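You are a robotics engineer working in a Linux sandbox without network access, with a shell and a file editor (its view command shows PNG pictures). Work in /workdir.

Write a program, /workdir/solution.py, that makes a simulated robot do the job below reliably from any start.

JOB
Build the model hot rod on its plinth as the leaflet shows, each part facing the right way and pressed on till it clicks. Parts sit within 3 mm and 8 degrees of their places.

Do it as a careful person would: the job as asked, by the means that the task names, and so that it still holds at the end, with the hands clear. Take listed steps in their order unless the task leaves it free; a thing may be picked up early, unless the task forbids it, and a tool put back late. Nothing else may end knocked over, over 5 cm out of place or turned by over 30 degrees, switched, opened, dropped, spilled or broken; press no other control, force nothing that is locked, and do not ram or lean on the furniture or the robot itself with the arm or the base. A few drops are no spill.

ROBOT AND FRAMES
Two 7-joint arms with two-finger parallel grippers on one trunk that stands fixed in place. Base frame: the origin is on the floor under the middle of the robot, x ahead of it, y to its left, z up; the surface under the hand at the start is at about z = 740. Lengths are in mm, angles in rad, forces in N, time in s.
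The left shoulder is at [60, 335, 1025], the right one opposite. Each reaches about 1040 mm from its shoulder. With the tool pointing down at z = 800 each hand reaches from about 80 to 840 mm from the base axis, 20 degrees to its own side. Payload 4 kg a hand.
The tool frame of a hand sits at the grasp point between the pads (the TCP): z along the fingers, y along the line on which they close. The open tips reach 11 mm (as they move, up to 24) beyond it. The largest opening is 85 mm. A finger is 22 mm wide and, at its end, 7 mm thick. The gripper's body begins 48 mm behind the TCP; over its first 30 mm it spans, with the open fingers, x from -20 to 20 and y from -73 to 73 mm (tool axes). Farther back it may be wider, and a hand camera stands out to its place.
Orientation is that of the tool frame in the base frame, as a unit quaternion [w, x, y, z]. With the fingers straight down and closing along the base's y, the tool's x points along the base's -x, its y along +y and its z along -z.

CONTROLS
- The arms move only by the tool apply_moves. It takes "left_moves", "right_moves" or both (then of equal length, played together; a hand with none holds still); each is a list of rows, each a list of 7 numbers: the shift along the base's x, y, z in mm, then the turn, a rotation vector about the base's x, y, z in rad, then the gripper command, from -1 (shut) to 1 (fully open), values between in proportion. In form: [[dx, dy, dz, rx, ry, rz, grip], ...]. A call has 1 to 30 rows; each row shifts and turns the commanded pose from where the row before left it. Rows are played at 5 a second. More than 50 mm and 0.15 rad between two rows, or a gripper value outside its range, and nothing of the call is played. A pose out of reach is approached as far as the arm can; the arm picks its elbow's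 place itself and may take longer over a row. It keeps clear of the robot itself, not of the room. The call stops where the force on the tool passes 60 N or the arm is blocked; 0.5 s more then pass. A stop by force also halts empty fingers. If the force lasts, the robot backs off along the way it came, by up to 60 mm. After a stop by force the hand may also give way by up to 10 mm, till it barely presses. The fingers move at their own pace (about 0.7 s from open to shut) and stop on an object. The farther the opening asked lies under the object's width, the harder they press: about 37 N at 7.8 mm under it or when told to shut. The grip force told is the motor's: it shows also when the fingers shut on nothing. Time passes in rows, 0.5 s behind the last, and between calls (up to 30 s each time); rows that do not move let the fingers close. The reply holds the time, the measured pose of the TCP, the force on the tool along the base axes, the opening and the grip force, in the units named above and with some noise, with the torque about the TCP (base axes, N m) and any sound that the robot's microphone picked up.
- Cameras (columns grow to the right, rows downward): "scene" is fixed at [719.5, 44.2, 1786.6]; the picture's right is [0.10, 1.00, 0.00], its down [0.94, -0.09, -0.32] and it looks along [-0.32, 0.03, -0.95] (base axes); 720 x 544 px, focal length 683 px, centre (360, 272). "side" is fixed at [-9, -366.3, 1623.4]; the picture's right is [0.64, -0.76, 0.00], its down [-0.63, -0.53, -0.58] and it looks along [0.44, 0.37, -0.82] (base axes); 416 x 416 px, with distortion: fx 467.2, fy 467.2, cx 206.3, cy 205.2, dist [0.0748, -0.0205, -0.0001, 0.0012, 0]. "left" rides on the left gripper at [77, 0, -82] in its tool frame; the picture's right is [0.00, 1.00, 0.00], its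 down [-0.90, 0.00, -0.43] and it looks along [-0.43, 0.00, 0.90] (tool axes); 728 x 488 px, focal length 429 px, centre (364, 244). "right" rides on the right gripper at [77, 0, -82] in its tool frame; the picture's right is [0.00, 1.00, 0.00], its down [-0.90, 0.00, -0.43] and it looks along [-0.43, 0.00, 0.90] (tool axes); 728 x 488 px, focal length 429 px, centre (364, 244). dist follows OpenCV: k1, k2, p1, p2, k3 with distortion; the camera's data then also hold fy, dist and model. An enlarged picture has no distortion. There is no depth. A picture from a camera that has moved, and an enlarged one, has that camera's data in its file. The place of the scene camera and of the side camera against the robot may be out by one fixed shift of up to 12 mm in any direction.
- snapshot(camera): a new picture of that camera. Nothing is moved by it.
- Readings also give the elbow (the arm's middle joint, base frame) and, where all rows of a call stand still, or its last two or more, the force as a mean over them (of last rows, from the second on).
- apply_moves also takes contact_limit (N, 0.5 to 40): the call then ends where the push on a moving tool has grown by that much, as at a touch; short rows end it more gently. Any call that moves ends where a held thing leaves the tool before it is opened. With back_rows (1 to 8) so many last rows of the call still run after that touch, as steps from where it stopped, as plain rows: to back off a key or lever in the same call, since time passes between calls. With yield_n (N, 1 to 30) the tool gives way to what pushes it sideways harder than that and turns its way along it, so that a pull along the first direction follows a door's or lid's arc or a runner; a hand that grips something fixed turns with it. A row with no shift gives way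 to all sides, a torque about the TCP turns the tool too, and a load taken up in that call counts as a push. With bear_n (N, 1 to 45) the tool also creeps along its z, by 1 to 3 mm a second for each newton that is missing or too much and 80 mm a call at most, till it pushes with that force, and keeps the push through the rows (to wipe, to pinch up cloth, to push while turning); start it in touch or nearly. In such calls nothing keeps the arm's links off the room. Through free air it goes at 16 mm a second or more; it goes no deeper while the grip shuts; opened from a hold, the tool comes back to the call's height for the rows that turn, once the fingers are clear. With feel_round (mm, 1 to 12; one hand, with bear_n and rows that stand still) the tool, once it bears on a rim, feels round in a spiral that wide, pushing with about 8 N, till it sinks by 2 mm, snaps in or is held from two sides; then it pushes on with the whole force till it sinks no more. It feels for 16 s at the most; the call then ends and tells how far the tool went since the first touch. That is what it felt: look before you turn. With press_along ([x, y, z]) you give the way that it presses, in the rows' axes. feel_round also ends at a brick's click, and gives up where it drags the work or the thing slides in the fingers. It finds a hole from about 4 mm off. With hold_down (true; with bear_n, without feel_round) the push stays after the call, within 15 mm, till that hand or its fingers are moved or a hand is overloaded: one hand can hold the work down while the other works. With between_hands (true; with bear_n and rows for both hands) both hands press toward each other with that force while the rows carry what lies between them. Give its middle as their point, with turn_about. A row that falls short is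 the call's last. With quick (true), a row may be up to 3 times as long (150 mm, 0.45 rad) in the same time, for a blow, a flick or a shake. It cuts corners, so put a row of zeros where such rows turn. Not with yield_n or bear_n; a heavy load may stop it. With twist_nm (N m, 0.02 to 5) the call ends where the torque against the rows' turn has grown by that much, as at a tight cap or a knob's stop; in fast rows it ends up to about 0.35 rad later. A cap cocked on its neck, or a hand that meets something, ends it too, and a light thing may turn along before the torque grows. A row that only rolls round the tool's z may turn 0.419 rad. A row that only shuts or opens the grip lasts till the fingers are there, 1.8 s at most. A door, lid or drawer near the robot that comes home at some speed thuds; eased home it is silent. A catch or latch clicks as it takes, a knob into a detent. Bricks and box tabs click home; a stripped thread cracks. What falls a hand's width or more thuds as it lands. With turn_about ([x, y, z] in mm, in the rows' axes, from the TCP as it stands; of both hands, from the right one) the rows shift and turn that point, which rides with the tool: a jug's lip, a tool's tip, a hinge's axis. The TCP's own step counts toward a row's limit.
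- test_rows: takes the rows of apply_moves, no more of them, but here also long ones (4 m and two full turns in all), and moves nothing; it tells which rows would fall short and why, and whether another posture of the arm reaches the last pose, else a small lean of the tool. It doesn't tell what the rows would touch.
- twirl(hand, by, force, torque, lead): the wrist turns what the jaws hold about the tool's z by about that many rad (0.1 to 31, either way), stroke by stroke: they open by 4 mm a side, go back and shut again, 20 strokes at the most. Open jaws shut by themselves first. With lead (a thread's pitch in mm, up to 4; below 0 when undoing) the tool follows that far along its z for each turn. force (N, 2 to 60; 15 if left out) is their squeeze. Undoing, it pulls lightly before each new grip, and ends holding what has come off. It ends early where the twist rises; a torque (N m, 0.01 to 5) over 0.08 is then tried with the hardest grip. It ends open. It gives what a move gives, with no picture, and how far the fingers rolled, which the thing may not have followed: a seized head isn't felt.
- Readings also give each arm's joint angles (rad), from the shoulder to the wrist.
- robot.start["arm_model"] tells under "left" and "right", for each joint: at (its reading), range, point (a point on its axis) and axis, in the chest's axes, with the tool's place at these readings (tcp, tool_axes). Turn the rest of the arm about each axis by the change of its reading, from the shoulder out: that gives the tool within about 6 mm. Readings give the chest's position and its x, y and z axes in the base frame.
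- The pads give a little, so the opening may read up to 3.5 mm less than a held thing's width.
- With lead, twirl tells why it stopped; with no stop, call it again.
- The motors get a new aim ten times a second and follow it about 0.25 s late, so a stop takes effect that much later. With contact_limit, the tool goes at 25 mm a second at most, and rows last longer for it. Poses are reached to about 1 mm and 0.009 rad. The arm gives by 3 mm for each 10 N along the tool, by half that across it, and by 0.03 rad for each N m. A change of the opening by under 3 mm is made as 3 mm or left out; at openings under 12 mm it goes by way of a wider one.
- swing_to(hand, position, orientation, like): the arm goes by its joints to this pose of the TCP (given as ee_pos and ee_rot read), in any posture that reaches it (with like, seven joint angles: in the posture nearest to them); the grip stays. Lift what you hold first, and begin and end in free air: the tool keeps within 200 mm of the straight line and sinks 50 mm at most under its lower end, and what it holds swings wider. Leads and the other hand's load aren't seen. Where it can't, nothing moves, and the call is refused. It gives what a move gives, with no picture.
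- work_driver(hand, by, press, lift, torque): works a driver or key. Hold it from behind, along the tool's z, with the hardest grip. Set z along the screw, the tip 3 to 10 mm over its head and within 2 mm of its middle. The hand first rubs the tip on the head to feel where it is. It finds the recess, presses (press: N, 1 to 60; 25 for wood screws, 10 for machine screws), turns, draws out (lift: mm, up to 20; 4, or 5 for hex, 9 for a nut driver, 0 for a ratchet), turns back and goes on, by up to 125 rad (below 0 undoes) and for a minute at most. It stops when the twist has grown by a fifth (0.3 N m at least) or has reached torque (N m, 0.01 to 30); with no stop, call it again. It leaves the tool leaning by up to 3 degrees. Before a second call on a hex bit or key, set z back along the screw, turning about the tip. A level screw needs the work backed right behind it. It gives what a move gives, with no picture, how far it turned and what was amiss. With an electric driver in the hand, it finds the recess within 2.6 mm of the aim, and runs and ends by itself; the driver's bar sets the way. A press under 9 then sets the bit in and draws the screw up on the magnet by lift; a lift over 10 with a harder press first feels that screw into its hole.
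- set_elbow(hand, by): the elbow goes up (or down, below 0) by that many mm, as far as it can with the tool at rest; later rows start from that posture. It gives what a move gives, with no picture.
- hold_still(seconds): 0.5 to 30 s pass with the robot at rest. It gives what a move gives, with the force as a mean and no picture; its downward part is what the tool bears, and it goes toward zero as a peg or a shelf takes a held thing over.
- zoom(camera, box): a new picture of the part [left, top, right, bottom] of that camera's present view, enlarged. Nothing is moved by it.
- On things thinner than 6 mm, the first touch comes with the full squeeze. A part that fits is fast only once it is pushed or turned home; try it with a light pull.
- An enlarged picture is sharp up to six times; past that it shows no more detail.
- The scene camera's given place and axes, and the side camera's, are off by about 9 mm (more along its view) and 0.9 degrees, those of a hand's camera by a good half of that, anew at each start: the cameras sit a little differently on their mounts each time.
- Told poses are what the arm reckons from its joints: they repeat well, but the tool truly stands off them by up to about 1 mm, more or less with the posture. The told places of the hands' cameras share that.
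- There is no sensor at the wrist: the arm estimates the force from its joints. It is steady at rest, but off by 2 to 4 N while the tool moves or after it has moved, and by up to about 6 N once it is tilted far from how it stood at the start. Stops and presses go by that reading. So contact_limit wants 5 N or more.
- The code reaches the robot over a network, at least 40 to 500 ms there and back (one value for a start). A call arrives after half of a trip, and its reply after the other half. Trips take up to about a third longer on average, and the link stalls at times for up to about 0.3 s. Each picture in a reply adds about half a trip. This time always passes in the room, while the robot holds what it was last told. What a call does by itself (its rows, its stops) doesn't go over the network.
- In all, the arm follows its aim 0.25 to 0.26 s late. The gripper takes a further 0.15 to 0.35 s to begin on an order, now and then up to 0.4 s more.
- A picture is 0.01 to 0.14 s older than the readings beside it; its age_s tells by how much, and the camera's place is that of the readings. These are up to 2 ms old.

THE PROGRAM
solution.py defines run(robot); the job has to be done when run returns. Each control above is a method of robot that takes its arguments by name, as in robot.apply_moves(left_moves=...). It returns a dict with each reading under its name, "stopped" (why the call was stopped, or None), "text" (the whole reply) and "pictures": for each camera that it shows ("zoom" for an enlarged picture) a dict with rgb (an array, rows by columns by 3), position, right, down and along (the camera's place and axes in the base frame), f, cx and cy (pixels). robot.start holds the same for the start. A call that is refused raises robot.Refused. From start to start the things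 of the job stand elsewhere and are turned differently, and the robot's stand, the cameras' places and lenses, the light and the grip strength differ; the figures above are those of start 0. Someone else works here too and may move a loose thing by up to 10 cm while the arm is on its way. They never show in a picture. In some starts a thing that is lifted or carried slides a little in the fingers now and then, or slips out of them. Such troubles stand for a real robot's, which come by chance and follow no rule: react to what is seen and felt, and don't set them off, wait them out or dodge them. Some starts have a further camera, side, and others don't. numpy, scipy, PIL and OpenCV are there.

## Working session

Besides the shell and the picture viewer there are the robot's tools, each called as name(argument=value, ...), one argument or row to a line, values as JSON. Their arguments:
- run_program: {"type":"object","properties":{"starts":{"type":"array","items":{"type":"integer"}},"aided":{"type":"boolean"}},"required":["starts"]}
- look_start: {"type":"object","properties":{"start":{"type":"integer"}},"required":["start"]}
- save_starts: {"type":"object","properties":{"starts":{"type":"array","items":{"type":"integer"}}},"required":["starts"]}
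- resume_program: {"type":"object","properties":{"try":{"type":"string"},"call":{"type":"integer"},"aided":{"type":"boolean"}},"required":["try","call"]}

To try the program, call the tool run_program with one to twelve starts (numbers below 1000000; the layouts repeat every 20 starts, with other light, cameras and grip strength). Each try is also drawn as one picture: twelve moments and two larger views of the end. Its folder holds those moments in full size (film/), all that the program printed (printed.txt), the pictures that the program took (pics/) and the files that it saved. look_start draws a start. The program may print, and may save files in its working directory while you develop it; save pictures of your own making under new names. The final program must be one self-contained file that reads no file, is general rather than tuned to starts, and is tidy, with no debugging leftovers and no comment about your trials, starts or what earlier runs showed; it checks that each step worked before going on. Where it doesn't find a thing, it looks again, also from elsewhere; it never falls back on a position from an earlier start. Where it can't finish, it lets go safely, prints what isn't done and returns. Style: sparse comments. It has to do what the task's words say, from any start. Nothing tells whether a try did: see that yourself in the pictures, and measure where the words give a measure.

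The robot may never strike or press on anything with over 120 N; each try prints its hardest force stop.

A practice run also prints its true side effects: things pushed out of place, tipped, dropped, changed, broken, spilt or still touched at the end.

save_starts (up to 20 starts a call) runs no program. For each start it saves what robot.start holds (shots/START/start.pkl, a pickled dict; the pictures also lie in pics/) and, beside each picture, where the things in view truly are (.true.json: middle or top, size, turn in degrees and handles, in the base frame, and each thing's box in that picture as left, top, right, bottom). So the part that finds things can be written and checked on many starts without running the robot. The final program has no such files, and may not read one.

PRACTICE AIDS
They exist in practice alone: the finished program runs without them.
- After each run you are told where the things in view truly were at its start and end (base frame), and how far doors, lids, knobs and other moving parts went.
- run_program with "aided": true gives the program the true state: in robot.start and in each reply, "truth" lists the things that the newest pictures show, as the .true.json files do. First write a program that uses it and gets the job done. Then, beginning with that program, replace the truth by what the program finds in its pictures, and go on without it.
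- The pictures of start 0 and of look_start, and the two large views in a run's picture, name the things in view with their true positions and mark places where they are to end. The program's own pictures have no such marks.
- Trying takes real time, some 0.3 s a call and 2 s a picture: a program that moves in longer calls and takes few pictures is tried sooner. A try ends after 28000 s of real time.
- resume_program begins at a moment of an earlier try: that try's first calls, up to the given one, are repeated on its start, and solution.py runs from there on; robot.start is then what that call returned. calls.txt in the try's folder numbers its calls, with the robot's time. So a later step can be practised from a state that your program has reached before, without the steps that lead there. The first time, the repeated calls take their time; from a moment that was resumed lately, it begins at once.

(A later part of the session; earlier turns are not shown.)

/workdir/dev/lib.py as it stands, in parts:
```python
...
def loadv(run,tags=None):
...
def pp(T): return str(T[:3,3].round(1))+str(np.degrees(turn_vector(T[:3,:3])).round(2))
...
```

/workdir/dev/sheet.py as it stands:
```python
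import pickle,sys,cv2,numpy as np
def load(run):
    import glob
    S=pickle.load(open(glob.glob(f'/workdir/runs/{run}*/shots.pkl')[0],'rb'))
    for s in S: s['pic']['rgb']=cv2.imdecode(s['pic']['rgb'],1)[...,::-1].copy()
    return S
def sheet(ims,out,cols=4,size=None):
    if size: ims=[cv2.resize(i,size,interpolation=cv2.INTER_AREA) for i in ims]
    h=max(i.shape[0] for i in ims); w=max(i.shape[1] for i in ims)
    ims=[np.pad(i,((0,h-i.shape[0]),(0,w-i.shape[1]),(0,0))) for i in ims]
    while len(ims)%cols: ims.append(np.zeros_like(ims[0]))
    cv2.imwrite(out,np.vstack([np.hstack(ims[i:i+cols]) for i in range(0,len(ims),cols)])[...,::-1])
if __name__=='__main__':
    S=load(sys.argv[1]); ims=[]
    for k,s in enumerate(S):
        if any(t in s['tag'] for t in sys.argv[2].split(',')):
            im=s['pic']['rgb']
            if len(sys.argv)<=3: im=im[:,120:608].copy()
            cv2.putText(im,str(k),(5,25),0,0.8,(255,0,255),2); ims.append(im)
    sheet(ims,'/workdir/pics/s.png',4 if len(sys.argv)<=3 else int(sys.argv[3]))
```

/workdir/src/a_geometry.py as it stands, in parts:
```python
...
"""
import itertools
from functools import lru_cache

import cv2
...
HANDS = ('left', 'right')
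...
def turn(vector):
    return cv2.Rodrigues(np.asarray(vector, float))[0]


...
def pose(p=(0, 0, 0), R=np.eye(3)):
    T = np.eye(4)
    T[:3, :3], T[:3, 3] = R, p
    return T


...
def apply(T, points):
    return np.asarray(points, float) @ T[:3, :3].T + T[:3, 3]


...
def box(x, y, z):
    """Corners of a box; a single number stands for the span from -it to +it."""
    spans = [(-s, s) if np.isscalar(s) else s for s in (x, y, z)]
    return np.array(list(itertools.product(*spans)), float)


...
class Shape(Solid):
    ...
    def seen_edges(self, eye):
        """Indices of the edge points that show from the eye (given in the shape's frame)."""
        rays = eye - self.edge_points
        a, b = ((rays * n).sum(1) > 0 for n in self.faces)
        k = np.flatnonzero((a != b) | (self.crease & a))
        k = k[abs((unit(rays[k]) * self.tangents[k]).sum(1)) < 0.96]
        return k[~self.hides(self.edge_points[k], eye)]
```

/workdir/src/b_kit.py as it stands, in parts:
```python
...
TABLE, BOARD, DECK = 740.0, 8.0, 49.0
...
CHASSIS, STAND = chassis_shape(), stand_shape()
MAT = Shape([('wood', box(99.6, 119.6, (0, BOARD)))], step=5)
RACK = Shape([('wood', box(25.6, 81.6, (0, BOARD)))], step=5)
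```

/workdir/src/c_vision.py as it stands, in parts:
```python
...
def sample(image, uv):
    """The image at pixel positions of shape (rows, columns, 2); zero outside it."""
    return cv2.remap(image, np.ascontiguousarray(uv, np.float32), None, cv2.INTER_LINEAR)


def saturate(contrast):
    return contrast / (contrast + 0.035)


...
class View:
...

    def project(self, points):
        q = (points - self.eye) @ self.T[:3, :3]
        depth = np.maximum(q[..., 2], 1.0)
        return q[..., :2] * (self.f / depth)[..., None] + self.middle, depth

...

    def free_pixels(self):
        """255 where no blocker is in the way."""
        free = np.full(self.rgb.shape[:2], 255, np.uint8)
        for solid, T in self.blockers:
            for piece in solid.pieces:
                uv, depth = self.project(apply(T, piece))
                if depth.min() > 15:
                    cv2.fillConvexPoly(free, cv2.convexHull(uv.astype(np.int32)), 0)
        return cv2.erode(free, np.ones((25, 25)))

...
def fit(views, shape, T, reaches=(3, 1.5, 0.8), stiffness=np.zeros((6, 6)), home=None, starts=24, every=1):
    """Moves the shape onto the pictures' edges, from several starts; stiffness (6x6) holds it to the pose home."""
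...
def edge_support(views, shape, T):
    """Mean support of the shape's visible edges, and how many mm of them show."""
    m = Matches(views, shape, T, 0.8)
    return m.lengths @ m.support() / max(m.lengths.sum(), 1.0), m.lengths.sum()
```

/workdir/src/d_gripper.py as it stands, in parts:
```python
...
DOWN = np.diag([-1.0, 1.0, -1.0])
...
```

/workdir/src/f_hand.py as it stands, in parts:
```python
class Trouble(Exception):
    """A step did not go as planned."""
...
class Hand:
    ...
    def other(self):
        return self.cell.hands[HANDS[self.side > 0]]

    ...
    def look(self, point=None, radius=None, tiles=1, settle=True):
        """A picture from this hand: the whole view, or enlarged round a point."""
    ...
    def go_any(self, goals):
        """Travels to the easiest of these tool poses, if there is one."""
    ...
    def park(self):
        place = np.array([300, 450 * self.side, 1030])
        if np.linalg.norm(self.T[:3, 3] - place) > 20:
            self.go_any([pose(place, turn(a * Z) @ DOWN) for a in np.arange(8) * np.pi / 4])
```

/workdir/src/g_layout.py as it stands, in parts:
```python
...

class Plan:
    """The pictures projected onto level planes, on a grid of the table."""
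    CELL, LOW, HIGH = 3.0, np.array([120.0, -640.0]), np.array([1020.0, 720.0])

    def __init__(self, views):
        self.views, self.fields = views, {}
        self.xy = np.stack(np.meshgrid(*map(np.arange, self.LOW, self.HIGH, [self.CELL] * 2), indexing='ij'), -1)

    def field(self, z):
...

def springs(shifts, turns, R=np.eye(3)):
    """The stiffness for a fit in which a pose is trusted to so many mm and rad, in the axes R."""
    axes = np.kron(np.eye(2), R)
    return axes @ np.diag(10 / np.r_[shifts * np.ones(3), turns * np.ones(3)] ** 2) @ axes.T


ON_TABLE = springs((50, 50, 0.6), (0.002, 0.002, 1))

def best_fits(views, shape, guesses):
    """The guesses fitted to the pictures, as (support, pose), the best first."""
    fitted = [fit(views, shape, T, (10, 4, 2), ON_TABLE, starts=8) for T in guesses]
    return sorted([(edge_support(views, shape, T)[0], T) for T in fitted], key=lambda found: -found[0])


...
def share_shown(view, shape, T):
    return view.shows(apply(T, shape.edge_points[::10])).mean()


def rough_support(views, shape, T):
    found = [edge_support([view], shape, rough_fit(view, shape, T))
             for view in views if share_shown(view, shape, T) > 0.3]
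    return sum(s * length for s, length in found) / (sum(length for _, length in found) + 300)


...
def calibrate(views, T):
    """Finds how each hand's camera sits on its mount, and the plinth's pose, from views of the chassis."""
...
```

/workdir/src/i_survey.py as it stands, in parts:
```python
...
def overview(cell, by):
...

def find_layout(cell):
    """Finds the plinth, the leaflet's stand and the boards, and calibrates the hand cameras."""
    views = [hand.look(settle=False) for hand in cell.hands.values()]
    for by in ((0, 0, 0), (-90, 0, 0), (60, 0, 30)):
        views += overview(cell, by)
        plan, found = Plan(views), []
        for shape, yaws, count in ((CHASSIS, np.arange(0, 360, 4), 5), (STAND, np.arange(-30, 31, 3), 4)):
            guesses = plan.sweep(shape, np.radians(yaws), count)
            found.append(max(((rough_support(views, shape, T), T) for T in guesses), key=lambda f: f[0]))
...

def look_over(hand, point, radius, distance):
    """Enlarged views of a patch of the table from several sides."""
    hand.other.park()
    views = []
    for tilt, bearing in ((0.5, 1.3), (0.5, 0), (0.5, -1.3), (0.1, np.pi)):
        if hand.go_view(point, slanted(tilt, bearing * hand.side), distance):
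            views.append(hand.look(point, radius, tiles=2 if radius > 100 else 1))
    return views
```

run_program(
  starts=[0,1,2,3,4,7],
  aided=true,
)

```text
start 0: the program ran to its end; ended at 156 s after 82 calls; force stops 0; side effects: none; picture: runs/011_start0/film.png
truly, at the start (base frame, mm): chassis plinth middle [520.0, 70.0, 767.0], turned -90.0 degrees; narrow wheel middle [339.0, 421.0, 768.0], turned -87.0 degrees; narrow wheel middle [344.0, 331.0, 768.0], turned -87.0 degrees; wide wheel middle [361.0, -154.0, 773.0], turned -96.0 degrees; wide wheel middle [352.0, -244.0, 773.0], turned -96.0 degrees; engine block middle [435.0, 259.0, 766.0], turned -139.0 degrees; ribbed blower middle [642.0, 350.0, 750.0], turned 82.0 degrees; air scoop middle [445.0, 495.0, 751.0], turned -164.0 degrees; radiator middle [604.0, 292.0, 754.0], turned -126.0 degrees; headlamp bar middle [438.0, 370.0, 754.0], turned 88.0 degrees; exhaust stack middle [522.0, 415.0, 765.0], turned 90.0 degrees; exhaust stack middle [567.0, 408.0, 755.0], turned -1.0 degrees; car body middle [438.0, -210.0, 766.0], turned 43.0 degrees; bucket seat middle [567.0, -323.0, 759.0], turned -173.0 degrees; bucket seat middle [400.0, -278.0, 755.0], turned -12.0 degrees; steering column middle [431.0, -326.0, 754.0], turned -89.0 degrees
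truly, at the end (base frame, mm): chassis plinth middle [520.0, 70.0, 767.0], turned -90.0 degrees; narrow wheel middle [339.0, 421.0, 768.0], turned -87.0 degrees; narrow wheel middle [344.0, 331.0, 768.0], turned -87.0 degrees; wide wheel middle [361.0, -154.0, 773.0], turned -96.0 degrees; wide wheel middle [352.0, -244.0, 773.0], turned -96.0 degrees; engine block middle [435.0, 259.0, 766.0], turned -139.0 degrees; ribbed blower middle [642.0, 350.0, 750.0], turned 82.0 degrees; air scoop middle [445.0, 495.0, 751.0], turned -164.0 degrees; radiator middle [604.0, 292.0, 754.0], turned -126.0 degrees; headlamp bar middle [438.0, 370.0, 754.0], turned 88.0 degrees; exhaust stack middle [522.0, 415.0, 765.0], turned 90.0 degrees; exhaust stack middle [567.0, 408.0, 755.0], turned -1.0 degrees; car body middle [438.0, -210.0, 766.0], turned 43.0 degrees; bucket seat middle [567.0, -323.0, 759.0], turned -173.0 degrees; bucket seat middle [400.0, -278.0, 755.0], turned -12.0 degrees; steering column middle [431.0, -326.0, 754.0], turned -89.0 degrees
[np.float64(0.55), np.float64(0.15)]
[np.float64(0.53), np.float64(0.17)]
[np.float64(0.54), np.float64(0.18)]
[(np.float64(0.55), [526.0, 358.0]), (np.float64(0.31), [391.0, 359.0]), (np.float64(0.29), [780.0, 131.0]), (np.float64(0.29), [761.0, -49.0]), (np.float64(0.27), [391.0, 413.0]), (np.float64(0.26), [390.0, -426.0])]
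[(np.float64(0.55), [343.0, 377.0]), (np.float64(0.39), [344.0, 353.0]), (np.float64(0.33), [711.0, 176.0]), (np.float64(0.32), [317.0, 540.0]), (np.float64(0.32), [395.0, 380.0]), (np.float64(0.26), [393.0, 403.0])]
[521.   70.3 739.9][  0.   -0.  -90.1] [282.6  37.1 738.1][-0.1 -0.  -0.1] ['[-2.7  0.5 -6.6][ 0.2 -0.3 -0.1]', '[8.  3.5 1. ][-0.   0.5  0. ]'] 14 real 103
20 real 132

start 1: the program ran to its end; ended at 188 s after 102 calls; force stops 0; side effects: none; picture: runs/011_start1/film.png
truly, at the start (base frame, mm): chassis plinth middle [399.0, 83.0, 767.0], turned -157.0 degrees; narrow wheel middle [239.0, 382.0, 768.0], turned -91.0 degrees; narrow wheel middle [237.0, 292.0, 768.0], turned -91.0 degrees; wide wheel middle [256.0, -124.0, 773.0], turned -93.0 degrees; wide wheel middle [251.0, -214.0, 773.0], turned -93.0 degrees; engine block middle [329.0, 305.0, 766.0], turned 63.0 degrees; ribbed blower middle [381.0, 392.0, 758.0], turned -70.0 degrees; air scoop middle [355.0, 446.0, 757.0], turned -90.0 degrees; radiator middle [429.0, 235.0, 753.0], turned -90.0 degrees; headlamp bar middle [479.0, 306.0, 754.0], turned -85.0 degrees; exhaust stack middle [302.0, 421.0, 747.0], turned 99.0 degrees; exhaust stack middle [493.0, 415.0, 765.0], turned -90.0 degrees; car body middle [326.0, -117.0, 766.0], turned -89.0 degrees; bucket seat middle [501.0, -382.0, 755.0], turned 99.0 degrees; bucket seat middle [308.0, -348.0, 751.0], turned 54.0 degrees; steering column middle [438.0, -302.0, 758.0], turned -52.0 degrees
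truly, at the end (base frame, mm): chassis plinth middle [399.0, 83.0, 767.0], turned -157.0 degrees; narrow wheel middle [239.0, 382.0, 768.0], turned -91.0 degrees; narrow wheel middle [237.0, 292.0, 768.0], turned -91.0 degrees; wide wheel middle [256.0, -124.0, 773.0], turned -93.0 degrees; wide wheel middle [251.0, -214.0, 773.0], turned -93.0 degrees; engine block middle [329.0, 305.0, 766.0], turned 63.0 degrees; ribbed blower middle [381.0, 392.0, 758.0], turned -70.0 degrees; air scoop middle [355.0, 446.0, 757.0], turned -90.0 degrees; radiator middle [429.0, 235.0, 753.0], turned -90.0 degrees; headlamp bar middle [479.0, 306.0, 754.0], turned -85.0 degrees; exhaust stack middle [302.0, 421.0, 747.0], turned 99.0 degrees; exhaust stack middle [493.0, 415.0, 765.0], turned -90.0 degrees; car body middle [326.0, -117.0, 766.0], turned -89.0 degrees; bucket seat middle [501.0, -382.0, 755.0], turned 99.0 degrees; bucket seat middle [308.0, -348.0, 751.0], turned 54.0 degrees; steering column middle [438.0, -302.0, 758.0], turned -52.0 degrees
[np.float64(0.48), np.float64(0.46)]
[(np.float64(0.41), [425.0, 360.0]), (np.float64(0.28), [984.0, -404.0]), (np.float64(0.28), [898.0, -379.0]), (np.float64(0.27), [982.0, -427.0]), (np.float64(0.26), [987.0, -375.0]), (np.float64(0.14), [691.0, -422.0])]
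[(np.float64(0.26), [906.0, -446.0]), (np.float64(0.25), [829.0, -334.0]), (np.float64(0.24), [911.0, -393.0]), (np.float64(0.22), [917.0, -330.0]), (np.float64(0.22), [329.0, -159.0]), (np.float64(0.21), [915.0, -360.0])]
[398.9  83.4 740. ][  -0.     0.  -156.9] [566.5 137.4 740.5][ 0.2  0.1 -0.5] ['[3.9 3.2 1. ][-0.1  0.2  0.3]', '[-3.2  2.5 -6.8][-0.3 -0.6 -0.1]'] 14 real 100
19 real 127

start 2: the program ran to its end; ended at 242 s after 124 calls; force stops 0; side effects: none; picture: runs/011_start2/film.png
truly, at the start (base frame, mm): chassis plinth middle [482.0, 151.0, 767.0], turned -5.0 degrees; narrow wheel middle [348.0, 463.0, 768.0], turned -88.0 degrees; narrow wheel middle [351.0, 373.0, 768.0], turned -88.0 degrees; wide wheel middle [339.0, -29.0, 773.0], turned -86.0 degrees; wide wheel middle [344.0, -119.0, 773.0], turned -86.0 degrees; engine block middle [544.0, 386.0, 766.0], turned -138.0 degrees; ribbed blower middle [629.0, 399.0, 758.0], turned -58.0 degrees; air scoop middle [555.0, 577.0, 757.0], turned 77.0 degrees; radiator middle [412.0, 444.0, 751.0], turned -180.0 degrees; headlamp bar middle [432.0, 327.0, 752.0], turned -90.0 degrees; exhaust stack middle [403.0, 503.0, 747.0], turned -94.0 degrees; exhaust stack middle [509.0, 524.0, 755.0], turned -81.0 degrees; car body middle [477.0, -68.0, 766.0], turned 85.0 degrees; bucket seat middle [521.0, -274.0, 755.0], turned 102.0 degrees; bucket seat middle [535.0, -164.0, 759.0], turned -81.0 degrees; steering column middle [452.0, -204.0, 758.0], turned -70.0 degrees
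truly, at the end (base frame, mm): chassis plinth middle [482.0, 151.0, 767.0], turned -5.0 degrees; narrow wheel middle [348.0, 463.0, 768.0], turned -88.0 degrees; narrow wheel middle [351.0, 373.0, 768.0], turned -88.0 degrees; wide wheel middle [339.0, -29.0, 773.0], turned -86.0 degrees; wide wheel middle [344.0, -119.0, 773.0], turned -86.0 degrees; engine block middle [544.0, 386.0, 766.0], turned -138.0 degrees; ribbed blower middle [629.0, 399.0, 758.0], turned -58.0 degrees; air scoop middle [555.0, 577.0, 757.0], turned 77.0 degrees; radiator middle [412.0, 444.0, 751.0], turned -180.0 degrees; headlamp bar middle [432.0, 327.0, 752.0], turned -90.0 degrees; exhaust stack middle [403.0, 503.0, 747.0], turned -94.0 degrees; exhaust stack middle [509.0, 524.0, 755.0], turned -81.0 degrees; car body middle [477.0, -68.0, 766.0], turned 85.0 degrees; bucket seat middle [521.0, -274.0, 755.0], turned 102.0 degrees; bucket seat middle [535.0, -164.0, 759.0], turned -81.0 degrees; steering column middle [452.0, -204.0, 758.0], turned -70.0 degrees
[np.float64(0.51), np.float64(0.45)]
[(np.float64(0.57), [525.0, 459.0]), (np.float64(0.56), [525.0, -122.0]), (np.float64(0.4), [996.0, -281.0]), (np.float64(0.38), [390.0, 459.0]), (np.float64(0.34), [524.0, -148.0]), (np.float64(0.28), [390.0, -326.0])]
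[(np.float64(0.53), [350.0, 418.0]), (np.float64(0.33), [393.0, -69.0]), (np.float64(0.31), [395.0, -97.0]), (np.float64(0.31), [925.0, -237.0]), (np.float64(0.26), [391.0, -44.0]), (np.float64(0.22), [390.0, -19.0])]
[481.9 151.2 739.9][-0.   0.  -4.8] [659.2 173.2 741.7][-0.   0.1 -0.7] ['[-8.2 -3.7 -4.4][-0.  -0.4 -0.3]', '[-1.6 -2.8 -5.3][-0.1  0.1 -0.1]'] 14 real 102
22 real 152

start 3: the program crashed; ended at 121 s after 58 calls; force stops 0; side effects: none; picture: runs/011_start3/film.png
truly, at the start (base frame, mm): chassis plinth middle [599.0, -43.0, 767.0], turned -88.0 degrees; narrow wheel middle [446.0, 280.0, 768.0], turned -88.0 degrees; narrow wheel middle [449.0, 190.0, 768.0], turned -88.0 degrees; wide wheel middle [460.0, -202.0, 773.0], turned -95.0 degrees; wide wheel middle [451.0, -292.0, 773.0], turned -95.0 degrees; engine block middle [598.0, 165.0, 766.0], turned -172.0 degrees; ribbed blower middle [514.0, 282.0, 754.0], turned -89.0 degrees; air scoop middle [524.0, 351.0, 757.0], turned 162.0 degrees; radiator middle [660.0, 250.0, 754.0], turned 59.0 degrees; headlamp bar middle [736.0, 160.0, 750.0], turned -15.0 degrees; exhaust stack middle [610.0, 319.0, 755.0], turned -144.0 degrees; exhaust stack middle [693.0, 315.0, 765.0], turned -90.0 degrees; car body middle [580.0, -255.0, 766.0], turned -90.0 degrees; bucket seat middle [630.0, -434.0, 759.0], turned -77.0 degrees; bucket seat middle [526.0, -370.0, 756.0], turned 64.0 degrees; steering column middle [519.0, -434.0, 755.0], turned -165.0 degrees
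truly, at the end (base frame, mm): chassis plinth middle [599.0, -43.0, 767.0], turned -88.0 degrees; narrow wheel middle [446.0, 280.0, 768.0], turned -88.0 degrees; narrow wheel middle [449.0, 190.0, 768.0], turned -88.0 degrees; wide wheel middle [460.0, -202.0, 773.0], turned -95.0 degrees; wide wheel middle [451.0, -292.0, 773.0], turned -95.0 degrees; engine block middle [598.0, 165.0, 766.0], turned -172.0 degrees; ribbed blower middle [514.0, 282.0, 754.0], turned -89.0 degrees; air scoop middle [524.0, 351.0, 757.0], turned 162.0 degrees; radiator middle [660.0, 250.0, 754.0], turned 59.0 degrees; headlamp bar middle [736.0, 160.0, 750.0], turned -15.0 degrees; exhaust stack middle [610.0, 319.0, 755.0], turned -144.0 degrees; exhaust stack middle [693.0, 315.0, 765.0], turned -90.0 degrees; car body middle [580.0, -255.0, 766.0], turned -90.0 degrees; bucket seat middle [630.0, -434.0, 759.0], turned -77.0 degrees; bucket seat middle [526.0, -370.0, 756.0], turned 64.0 degrees; steering column middle [519.0, -434.0, 755.0], turned -165.0 degrees
[np.float64(0.52), np.float64(0.2)]
[np.float64(0.51), np.float64(0.26)]
[np.float64(0.52), np.float64(0.18)]
[(np.float64(0.56), [625.0, 260.0]), (np.float64(0.31), [489.0, 260.0]), (np.float64(0.3), [877.0, 87.0]), (np.float64(0.25), [574.0, 260.0]), (np.float64(0.22), [489.0, 600.0]), (np.float64(0.22), [489.0, 500.0])]
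[(np.float64(0.59), [448.0, 237.0]), (np.float64(0.49), [448.0, 216.0]), (np.float64(0.44), [447.0, 261.0]), (np.float64(0.32), [416.0, 237.0]), (np.float64(0.29), [500.0, 220.0]), (np.float64(0.29), [415.0, 400.0])]
[599.9 -41.7 739.9][  0.   -0.  -88.2] [383.  -84.3 736.8][-0.3 -0.2  0.4] ['[  2.    3.4 -11.3][-0.2  0.2  0.2]', '[ 4.4  0.3 -3.6][ 0.5  0.5 -0. ]'] 14 real 99
Traceback (most recent call last):
  File "solution.py", line 1043, in run
    M=[T for s,T in c.boards if s is MAT and (T[1,3]-40)*h.side>0][0]
      ~~~~~~~~~~~~~~~~~~~~~~~~~~~~~~~~~~~~~~~~~~~~~~~~~~~~~~~~~~~~^^^
IndexError: list index out of range

start 4: the program ran to its end; ended at 208 s after 128 calls; force stops 0; side effects: none; picture: runs/011_start4/film.png
truly, at the start (base frame, mm): chassis plinth middle [403.0, 23.0, 767.0], turned 92.0 degrees; narrow wheel middle [247.0, 286.0, 768.0], turned -90.0 degrees; narrow wheel middle [248.0, 196.0, 768.0], turned -90.0 degrees; wide wheel middle [263.0, -156.0, 773.0], turned -91.0 degrees; wide wheel middle [261.0, -246.0, 773.0], turned -91.0 degrees; engine block middle [328.0, 335.0, 766.0], turned 51.0 degrees; ribbed blower middle [449.0, 222.0, 758.0], turned -87.0 degrees; air scoop middle [474.0, 421.0, 757.0], turned -34.0 degrees; radiator middle [520.0, 191.0, 754.0], turned -47.0 degrees; headlamp bar middle [521.0, 290.0, 754.0], turned 141.0 degrees; exhaust stack middle [447.0, 352.0, 755.0], turned 163.0 degrees; exhaust stack middle [493.0, 365.0, 765.0], turned -90.0 degrees; car body middle [356.0, -239.0, 766.0], turned -4.0 degrees; bucket seat middle [439.0, -366.0, 759.0], turned -130.0 degrees; bucket seat middle [434.0, -326.0, 759.0], turned 12.0 degrees; steering column middle [519.0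, -333.0, 755.0], turned 3.0 degrees
truly, at the end (base frame, mm): chassis plinth middle [403.0, 23.0, 767.0], turned 92.0 degrees; narrow wheel middle [247.0, 286.0, 768.0], turned -90.0 degrees; narrow wheel middle [248.0, 196.0, 768.0], turned -90.0 degrees; wide wheel middle [263.0, -156.0, 773.0], turned -91.0 degrees; wide wheel middle [261.0, -246.0, 773.0], turned -91.0 degrees; engine block middle [328.0, 335.0, 766.0], turned 51.0 degrees; ribbed blower middle [449.0, 222.0, 758.0], turned -87.0 degrees; air scoop middle [474.0, 421.0, 757.0], turned -34.0 degrees; radiator middle [520.0, 191.0, 754.0], turned -47.0 degrees; headlamp bar middle [521.0, 290.0, 754.0], turned 141.0 degrees; exhaust stack middle [447.0, 352.0, 755.0], turned 163.0 degrees; exhaust stack middle [493.0, 365.0, 765.0], turned -90.0 degrees; car body middle [356.0, -239.0, 766.0], turned -4.0 degrees; bucket seat middle [439.0, -366.0, 759.0], turned -130.0 degrees; bucket seat middle [434.0, -326.0, 759.0], turned 12.0 degrees; steering column middle [519.0, -333.0, 755.0], turned 3.0 degrees
[np.float64(0.5), np.float64(0.48)]
[(np.float64(0.49), [425.0, -271.0]), (np.float64(0.4), [427.0, 309.0]), (np.float64(0.33), [389.0, -272.0]), (np.float64(0.33), [896.0, -431.0]), (np.float64(0.3), [367.0, 309.0]), (np.float64(0.19), [983.0, -433.0])]
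[(np.float64(0.28), [825.0, -387.0]), (np.float64(0.28), [915.0, -394.0]), (np.float64(0.25), [908.0, -465.0]), (np.float64(0.25), [854.0, -389.0]), (np.float64(0.24), [912.0, -422.0]), (np.float64(0.2), [823.0, -416.0])]
[403.9  23.4 739.9][ 0.   0.  91.5] [568.5  31.5 739.9][-0.1  0.2  1.8] ['[  1.2   0.6 -11.6][ 0.2  0.5 -0.2]', '[ 3.3  5.  -1.7][-0.1  0.1  0.1]'] 14 real 80
22 real 125

start 7: the program ran to its end; ended at 199 s after 110 calls; force stops 0; side effects: none; picture: runs/011_start7/film.png
truly, at the start (base frame, mm): chassis plinth middle [569.0, -77.0, 767.0], turned -180.0 degrees; narrow wheel middle [448.0, 235.0, 768.0], turned -90.0 degrees; narrow wheel middle [448.0, 145.0, 768.0], turned -90.0 degrees; wide wheel middle [449.0, -212.0, 773.0], turned -84.0 degrees; wide wheel middle [458.0, -301.0, 773.0], turned -84.0 degrees; engine block middle [531.0, 220.0, 766.0], turned 87.0 degrees; ribbed blower middle [667.0, 211.0, 758.0], turned -123.0 degrees; air scoop middle [512.0, 360.0, 752.0], turned -8.0 degrees; radiator middle [537.0, 292.0, 754.0], turned -177.0 degrees; headlamp bar middle [737.0, 157.0, 746.0], turned 0.0 degrees; exhaust stack middle [622.0, 315.0, 765.0], turned 90.0 degrees; exhaust stack middle [667.0, 323.0, 755.0], turned -173.0 degrees; car body middle [554.0, -230.0, 766.0], turned -10.0 degrees; bucket seat middle [532.0, -378.0, 759.0], turned -2.0 degrees; bucket seat middle [518.0, -430.0, 757.0], turned 96.0 degrees; steering column middle [571.0, -434.0, 758.0], turned 79.0 degrees
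truly, at the end (base frame, mm): chassis plinth middle [569.0, -77.0, 767.0], turned -180.0 degrees; narrow wheel middle [448.0, 235.0, 768.0], turned -90.0 degrees; narrow wheel middle [448.0, 145.0, 768.0], turned -90.0 degrees; wide wheel middle [449.0, -212.0, 773.0], turned -84.0 degrees; wide wheel middle [458.0, -301.0, 773.0], turned -84.0 degrees; engine block middle [531.0, 220.0, 766.0], turned 87.0 degrees; ribbed blower middle [667.0, 211.0, 758.0], turned -123.0 degrees; air scoop middle [512.0, 360.0, 752.0], turned -8.0 degrees; radiator middle [537.0, 292.0, 754.0], turned -177.0 degrees; headlamp bar middle [737.0, 157.0, 746.0], turned 0.0 degrees; exhaust stack middle [622.0, 315.0, 765.0], turned 90.0 degrees; exhaust stack middle [667.0, 323.0, 755.0], turned -173.0 degrees; car body middle [554.0, -230.0, 766.0], turned -10.0 degrees; bucket seat middle [532.0, -378.0, 759.0], turned -2.0 degrees; bucket seat middle [518.0, -430.0, 757.0], turned 96.0 degrees; steering column middle [571.0, -434.0, 758.0], turned 79.0 degrees
[np.float64(0.53), np.float64(0.42)]
[(np.float64(0.53), [625.0, 258.0]), (np.float64(0.49), [625.0, -322.0]), (np.float64(0.34), [490.0, -11.0]), (np.float64(0.33), [490.0, 259.0]), (np.float64(0.28), [490.0, 228.0]), (np.float64(0.26), [490.0, 157.0])]
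[(np.float64(0.63), [449.0, 190.0]), (np.float64(0.55), [453.0, -257.0]), (np.float64(0.46), [449.0, 216.0]), (np.float64(0.45), [449.0, 169.0]), (np.float64(0.39), [416.0, -258.0]), (np.float64(0.34), [416.0, 190.0])]
[569.3 -76.6 740. ][   0.    0. -180.] [768.2 -31.9 739.3][ 0.4 -0.   2.1] ['[ 1.2 -2.1 -1.1][ 0.2 -0.7  0.1]', '[1.6 2.9 3.3][ 0.5  0.1 -0.3]'] 13 real 80
21 real 123
```

```bash
cd /workdir; python3 - <<'EOF'
def sub(f,a,b):
    s=open(f).read(); assert a in s,(f,a); open(f,'w').write(s.replace(a,b))
f='src/g_layout.py'
s=open(f).read(); a=s.index('class Plan'); b=s.index('def springs')
s=s[:a]+'''def table_grid(middle, half, cell):
    spans = [m + np.arange(-h, h + cell, cell) for m, h in zip(middle, half)]
    return np.stack(np.meshgrid(*spans, indexing='ij'), -1)


def on_grid(view, image, grid, z):
    return sample(image, view.project(np.dstack([grid, np.full(grid.shape[:2], z)]))[0])


def level_edges(views, grid, z):
    """Edge directions (at the double angle) on which the pictures agree at this height."""
    total, count = 0, 0
    for view in views:
        image = on_grid(view, view.softened, grid, z).astype(np.float32)
        valid = cv2.erode(on_grid(view, view.free_pixels(), grid, z), np.ones((5, 5))) > 0
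        gx, gy = (cv2.Scharr(image, -1, *d, scale=1 / 32) for d in ((0, 1), (1, 0)))
        field = np.dstack([(gx * gx - gy * gy).sum(2), 2 * (gx * gy).sum(2)])
        size = np.linalg.norm(field, axis=2) + 1e-6
        weight = saturate(0.4 * np.sqrt(size) / (image.mean(2) + 15)) * valid / size
        total, count = total + field * weight[..., None], count + valid
    return cv2.GaussianBlur(np.float32(total / (count[..., None] + 0.3)), (0, 0), 1.3)


def sweep(views, shape, middle, half, degrees, count, cell=3.0):
    """The likeliest upright poses of a big shape within a patch of the table, by its level edges."""
    k = shape.seen_edges(np.array([-900.0, 0, 3000]))
    k = k[abs(shape.tangents[k, 2]) < 0.1]
    heights = (shape.edge_points[k, 2] / 8).round() * 8
    reach = int(np.linalg.norm(shape.corners[:, :2], axis=1).max() / cell) + 2
    grid = table_grid(middle, np.add(half, reach * cell), cell)
    scores = 0
    for height in np.unique(heights):
        level = k[heights == height]
        if shape.lengths[level].sum() < 0.06 * shape.lengths[k].sum():
            continue
        field, found = level_edges(views, grid, TABLE + shape.edge_points[level, 2].mean()), []
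        for yaw in np.radians(degrees):
            R = turn(yaw * Z)
            cells = (shape.edge_points[level] @ R.T / cell).round().astype(int) + reach
            angle = 2 * np.arctan2(*(shape.tangents[level] @ R.T).T[1::-1])
            kernel = np.zeros((2 * reach + 1, 2 * reach + 1, 2), np.float32)
            weights = -np.c_[np.cos(angle), np.sin(angle)] * shape.lengths[level, None]
            np.add.at(kernel, (cells[:, 0], cells[:, 1]), weights)
            found.append(cv2.matchTemplate(field, kernel, cv2.TM_CCORR))
        scores = scores + np.array(found)
    poses = []
    for _ in range(count):
        a, i, j = np.unravel_index(scores.argmax(), scores.shape)
        poses.append(pose((*grid[i + reach, j + reach], TABLE), turn(np.radians(degrees[a]) * Z)))
        scores[max(a - 3, 0):a + 4, max(i - 8, 0):i + 9, max(j - 8, 0):j + 9] = -np.inf
    return poses


'''+s[b:]
s=s.replace('''def best_fits(views, shape, guesses):
    """The guesses fitted to the pictures, as (support, pose), the best first."""
    fitted = [fit(views, shape, T, (10, 4, 2), ON_TABLE, starts=8) for T in guesses]
    return sorted([(edge_support(views, shape, T)[0], T) for T in fitted], key=lambda found: -found[0])
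''','''def best_of(found):
    return max(found, key=lambda pair: pair[0])


def best_fit(views, shape, guesses):
    """The support and the pose of the guess that fits the pictures best."""
    fitted = [fit(views, shape, T, (8, 3, 1.5), ON_TABLE, starts=8) for T in guesses]
    return best_of((firm(*edge_support(views, shape, T)), T) for T in fitted)


def firm(support, length):
    return support * length / (length + 200)
''')
s=s.replace("    return sum(s * length for s, length in found) / (sum(length for _, length in found) + 300)","    return sum(s * length for s, length in found) / (sum(length for _, length in found) + 200)")
open(f,'w').write(s)
sub('src/c_vision.py','''    def project(self''','''    @cached_property
    def softened(self):
        return cv2.GaussianBlur(self.rgb, (0, 0), self.f / 430)

    def project(self''')
sub('src/a_geometry.py','import lru_cache','import cached_property, lru_cache')
f='src/i_survey.py'
s=open(f).read(); a=s.index('def find_layout'); b=s.index('def look_over')
s=s[:a]+'''def find_roughly(cell):
    """Looks for the plinth and the leaflet's stand behind it, from further places if need be."""
    views = [hand.look(settle=False) for hand in cell.hands.values()]
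    for by in ((0, 0, 0), (-90, 0, 0), (60, 0, 30)):
        views += overview(cell, by)
        guesses = sweep(views, CHASSIS, (480, 40), (240, 330), np.arange(0, 360, 4), 4)
        support, plinth = best_of((rough_support(views, CHASSIS, T), T) for T in guesses)
        guesses = sweep(views, STAND, plinth[:2, 3] + (190, 0), (130, 200), np.arange(-24, 25, 3), 4)
        stand_support, stand = best_of((rough_support(views, STAND, T), T) for T in guesses)
        print('rough', round(support, 2), round(stand_support, 2))
        if support > 0.42 and stand_support > 0.3:
            break
    if support < 0.38:
        raise Trouble('the plinth is not to be seen')
    cell.plinth, cell.stand = plinth, stand
    return views


def calibrate_cameras(cell, views):
    close, middle = [], apply(cell.plinth, (0, 0, 45))
    for hand in list(cell.hands.values())[::-1]:
        hand.other.park()
        for yaw, tilt, height in ((0, 0.15, 190), (1.4, 0, 105), (0, -0.2, 110), (-1.4, 0, 180)):
            axes = [turn(-tilt * Y) @ turn((yaw + a) * Z) @ DOWN for a in (0, 0.3, -0.3)]
            if hand.go_any([pose(middle - R @ (77 - 0.38 * (height + 82), 0, height), R) for R in axes]):
                close.append(hand.look(middle, 110, tiles=2))
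    cell.plinth = calibrate(close + [v for v in views if share_shown(v, CHASSIS, cell.plinth) > 0.7], cell.plinth)[0]
    for view in views:
        view.T = view.told @ view.hand.correction
    cell.stand = best_fit(views, STAND, [cell.stand])[1]


def find_board(cell, views, shape, middle, half, degrees):
    known = [(STAND, cell.stand), (CHASSIS, cell.plinth)] + cell.boards
    views = [view.behind(known) for view in views]
    support, T = best_fit(views, shape, sweep(views, shape, middle, half, degrees, 3))
    print('board', round(support, 2), T[:2, 3].round())
    return T if support > 0.25 else None


'''+s[b:]
open(f,'w').write(s)
sub('src/c_vision.py','''    def free_pixels(self''','''    def behind(self, blockers):
        """The same view with more solids in the way."""
        view = copy(self)
        view.blockers = self.blockers + list(blockers)
        return view

    def free_pixels(self''')
sub('src/a_geometry.py','import itertools\n','import itertools\nfrom copy import copy\n')
EOF
cat > /tmp/t.py <<'EOF'
import sys; sys.path.insert(0,'/workdir/dev')
from lib import *
class C: pass
for st in (0,1,2,4,7):
    run=f'011_start{st}'; V,H=loadv(run); L=pickle.load(open(f'runs/{run}/lay.pkl','rb')); t0=time.time()
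    views=V[:6]
    guesses = sweep(views, CHASSIS, (480, 40), (240, 330), np.arange(0, 360, 4), 4); t1=time.time()
    s=[rough_support(views, CHASSIS, T) for T in guesses]; plinth=guesses[np.argmax(s)]
    guesses = sweep(views, STAND, plinth[:2, 3] + (190, 0), (130, 200), np.arange(-24, 25, 3), 4)
    s2=[rough_support(views, STAND, T) for T in guesses]; stand=guesses[np.argmax(s2)]
    print(st,np.array(s),np.array(s2),pp(plinth),pp(stand),'%.1f %.1f'%(t1-t0,time.time()-t0))
    for v in V: v.T=v.told@L['corr'][v.hand.name]
    c=C(); c.plinth=L['plinth']; c.stand=best_fit(views,STAND,[stand])[1]; c.boards=[]
    for side in (1,-1):
        M=find_board(c,views,MAT,c.plinth[:2,3]+(20,290*side),(130,150),np.arange(-9,10,3)); c.boards.append((MAT,M))
        find_board(c,V,RACK,M[:2,3]+(-175,0),(60,130),np.arange(-36,37,4))
    print(time.time()-t0)
EOF
python3 /tmp/t.py
```

```text
0 [0.55 0.38 0.46 0.39] [0.47 0.4  0.33 0.27] [519.  76. 740.][ -0.  -0. -92.] [666.  41. 740.][ 0.  0. -6.] 2.8 6.3
board 0.5 [526. 358.]
board 0.5 [343. 377.]
board 0.46 [ 526. -222.]
board 0.41 [ 357. -199.]
8.495915174484253
1 [0.48 0.31 0.32 0.32] [0.46 0.4  0.31 0.27] [396.  82. 740.][  -0.   -0. -160.] [561. 140. 740.][ 0.  0. -3.] 2.5 5.5
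board 0.38 [425. 360.]
board 0.47 [236. 336.]
board 0.3 [ 426. -221.]
board 0.35 [ 255. -170.]
8.400200366973877
2 [0.51 0.27 0.36 0.43] [0.45 0.36 0.32 0.27] [483. 163. 740.][ 0.  0. -4.] [663. 176. 740.][0. 0. 0.] 2.0 5.4
board 0.54 [525. 459.]
board 0.46 [349. 419.]
board 0.55 [ 525. -122.]
board 0.44 [341. -74.]
9.11159372329712
4 [0.5  0.35 0.33 0.24] [0.47 0.26 0.34 0.25] [405.  19. 740.][ 0.  0. 92.] [564.  26. 740.][0. 0. 0.] 2.1 6.2
board 0.38 [427. 309.]
board 0.38 [248. 242.]
board 0.46 [ 425. -271.]
board 0.36 [ 263. -202.]
10.64874529838562
7 [0.53 0.41 0.39 0.37] [0.43 0.33 0.37 0.27] [573. -77. 740.][  0.   0. 180.] [768. -31. 740.][0. 0. 0.] 2.3 5.2
board 0.51 [625. 258.]
board 0.53 [449. 191.]
board 0.47 [ 625. -322.]
board 0.47 [ 453. -256.]
9.130841732025146
```

```bash
cd /workdir; cat >> dev/lib.py <<'EOF'
class Cc: pass
def scene(st):
    """calibrated mat views of a start, by side, and the layout"""
    f=f'/workdir/dev/scene{st}.pkl'
    run={6:'010'}.get(st,RUNS.get(st,'011'))+f'_start{st}'
    V,H=loadv(run)
    if not os.path.exists(f):
        views=V[:6]; c=Cc()
        g=sweep(views, CHASSIS, (480, 40), (240, 330), np.arange(0, 360, 4), 4); T=best_of((rough_support(views,CHASSIS,T),T) for T in g)[1]
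        g=sweep(views, STAND, T[:2, 3] + (190, 0), (130, 200), np.arange(-24, 25, 3), 4); S=best_of((rough_support(views,STAND,T),T) for T in g)[1]
        c.plinth=calibrate([v for v in V[6:] if v.tag!='mat' and v.size[0]>800],T)[0]
        for v in V: v.T=v.told@v.hand.correction
        c.stand=best_fit(views,STAND,[S])[1]; c.boards=[]
        for side in (1,-1):
            M=find_board(c,views,MAT,c.plinth[:2,3]+(20,290*side),(130,150),np.arange(-9,10,3))
            vs=[v for v in V if v.tag=='mat' and (v.hand.name=='left')==(side>0)]
            if edge_support(vs,MAT,M)[1]>1000: M=best_fit(vs,MAT,[M])[1]
            c.boards.append((MAT,M))
            c.boards.append((RACK,find_board(c,vs+views,RACK,M[:2,3]+(-175,0),(60,130),np.arange(-36,37,4))))
        pickle.dump(dict(plinth=c.plinth,stand=c.stand,boards=[T for _,T in c.boards],corr={h:H[h].correction for h in H}),open(f,'wb'))
    L=pickle.load(open(f,'rb')); c=Cc(); c.plinth,c.stand=L['plinth'],L['stand']; c.boards=list(zip((MAT,RACK,MAT,RACK),L['boards'])); c.parts=[]
    for v in V: v.T=v.told@L['corr'][v.hand.name]
    c.views={h:[v for v in V if v.tag=='mat' and v.hand.name==h] for h in HANDS}; c.mats=dict(zip(HANDS,L['boards'][::2]))
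    c.truth={}
    for j in glob.glob(f'/workdir/shots/{st%20}/pics/*.true.json'):
        for t in json.load(open(j)): c.truth[(t['name'],tuple(t['centre']))]=t
    c.truth=list(c.truth.values())
    return c
RUNS={}
EOF
cat > /tmp/t.py <<'EOF'
import sys; sys.path.insert(0,'/workdir/dev')
from lib import *
S={st:scene(st) for st in (0,1,2,4,6,7)}
def crop(v,M):
    uv=v.project(apply(M,box((-220,160),170,0)))[0]; a=np.maximum(uv.min(0),0).astype(int); b=uv.max(0).astype(int)
    return cv2.resize(v.rgb[a[1]:b[1],a[0]:b[0]],(760,700),interpolation=cv2.INTER_AREA)
sheet([crop(S[st].views[h][k],S[st].mats[h]) for st,h,k in ((2,'left',1),(2,'right',0),(7,'left',2),(7,'right',1))],'pics/s.png',2)
EOF
python3 /tmp/t.py >/dev/null
```

```text
Traceback (most recent call last):
  File "/tmp/t.py", line 3, in <module>
    S={st:scene(st) for st in (0,1,2,4,6,7)}
          ~~~~~^^^^
  File "/workdir/dev/lib.py", line 58, in scene
    c.plinth=calibrate([v for v in V[6:] if v.tag!='mat' and v.size[0]>800],T)[0]
             ~~~~~~~~~^^^^^^^^^^^^^^^^^^^^^^^^^^^^^^^^^^^^^^^^^^^^^^^^^^^^^^^^
  File "/workdir/src/g_layout.py", line 122, in calibrate
    step = np.linalg.solve(H, prior * away + sum(t * J.T @ W @ seen for t, (J, W, seen) in zip(trust, rows)))
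numpy.linalg.LinAlgError: Singular matrix
```

View /workdir/pics/s.png

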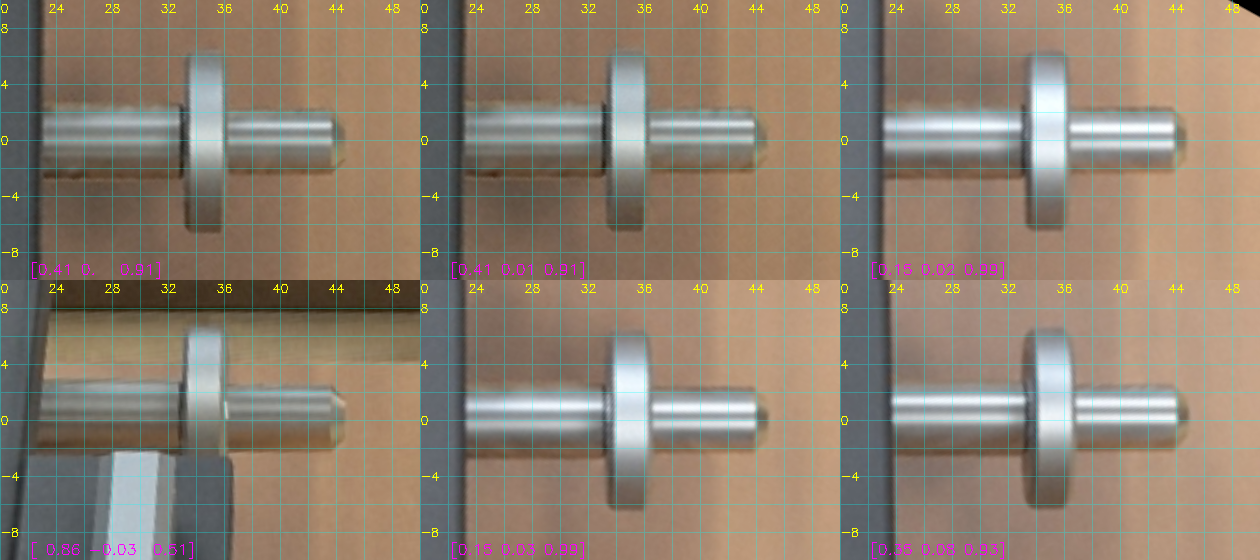

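```bash
cd /workdir; sed -i "s/run={6:'010'}/run={6:'010',0:'010'}/" dev/lib.py; python3 /tmp/t.py | tr '\n' ';'
```

```text
board 0.44 [526. 359.];board 0.5 [342. 377.];board 0.45 [ 524. -221.];board 0.34 [ 355. -198.];Traceback (most recent call last):
  File "/tmp/t.py", line 3, in <module>
    S={st:scene(st) for st in (0,1,2,4,6,7)}
          ~~~~~^^^^
  File "/workdir/dev/lib.py", line 73, in scene
    for t in json.load(open(j)): c.truth[(t['name'],tuple(t['centre']))]=t
                                          ~^^^^^^^^
TypeError: string indices must be integers, not 'str'
```

View /workdir/pics/s.png

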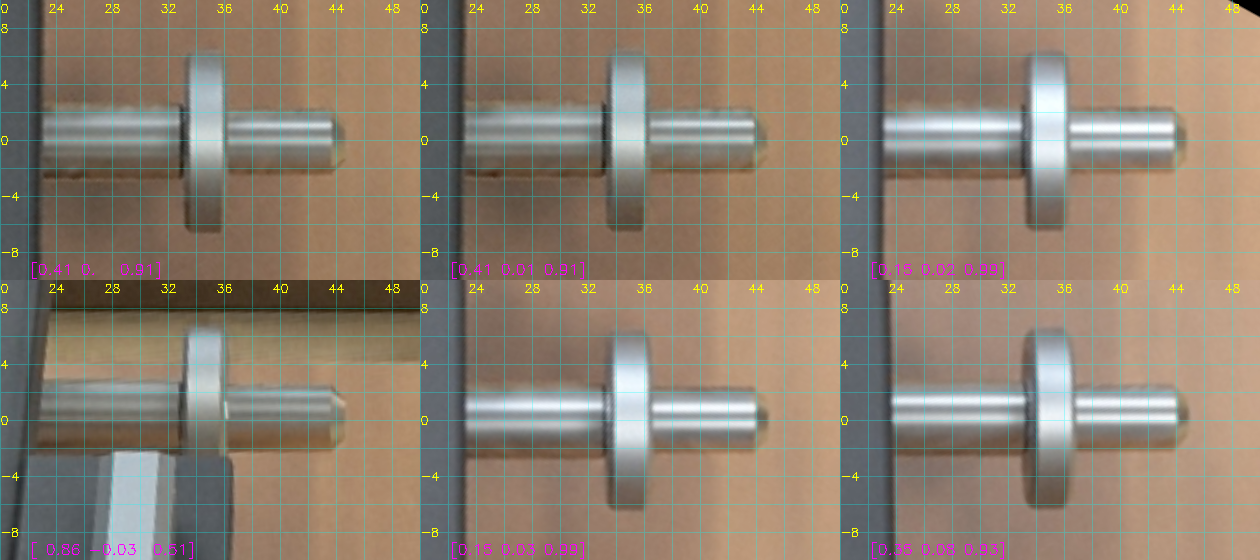

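```bash
cd /workdir; sed -i "s/for t in json.load(open(j)): /for t in json.load(open(j))['things']: /" dev/lib.py; python3 /tmp/t.py | tr '\n' ';'
```

```text
board 0.35 [423. 360.];board 0.49 [236. 335.];board 0.29 [ 426. -221.];board 0.2 [ 300. -237.];board 0.52 [526. 459.];board 0.42 [348. 419.];board 0.53 [ 525. -122.];board 0.56 [341. -75.];board 0.4 [428. 309.];board 0.43 [248. 242.];board 0.47 [ 426. -271.];board 0.52 [ 264. -202.];board 0.53 [430. 314.];board 0.58 [259. 267.];board 0.42 [ 425. -271.];board 0.46 [ 271. -293.];board 0.51 [626. 259.];board 0.55 [449. 190.];board 0.46 [ 625. -321.];board 0.5 [ 453. -256.];
```

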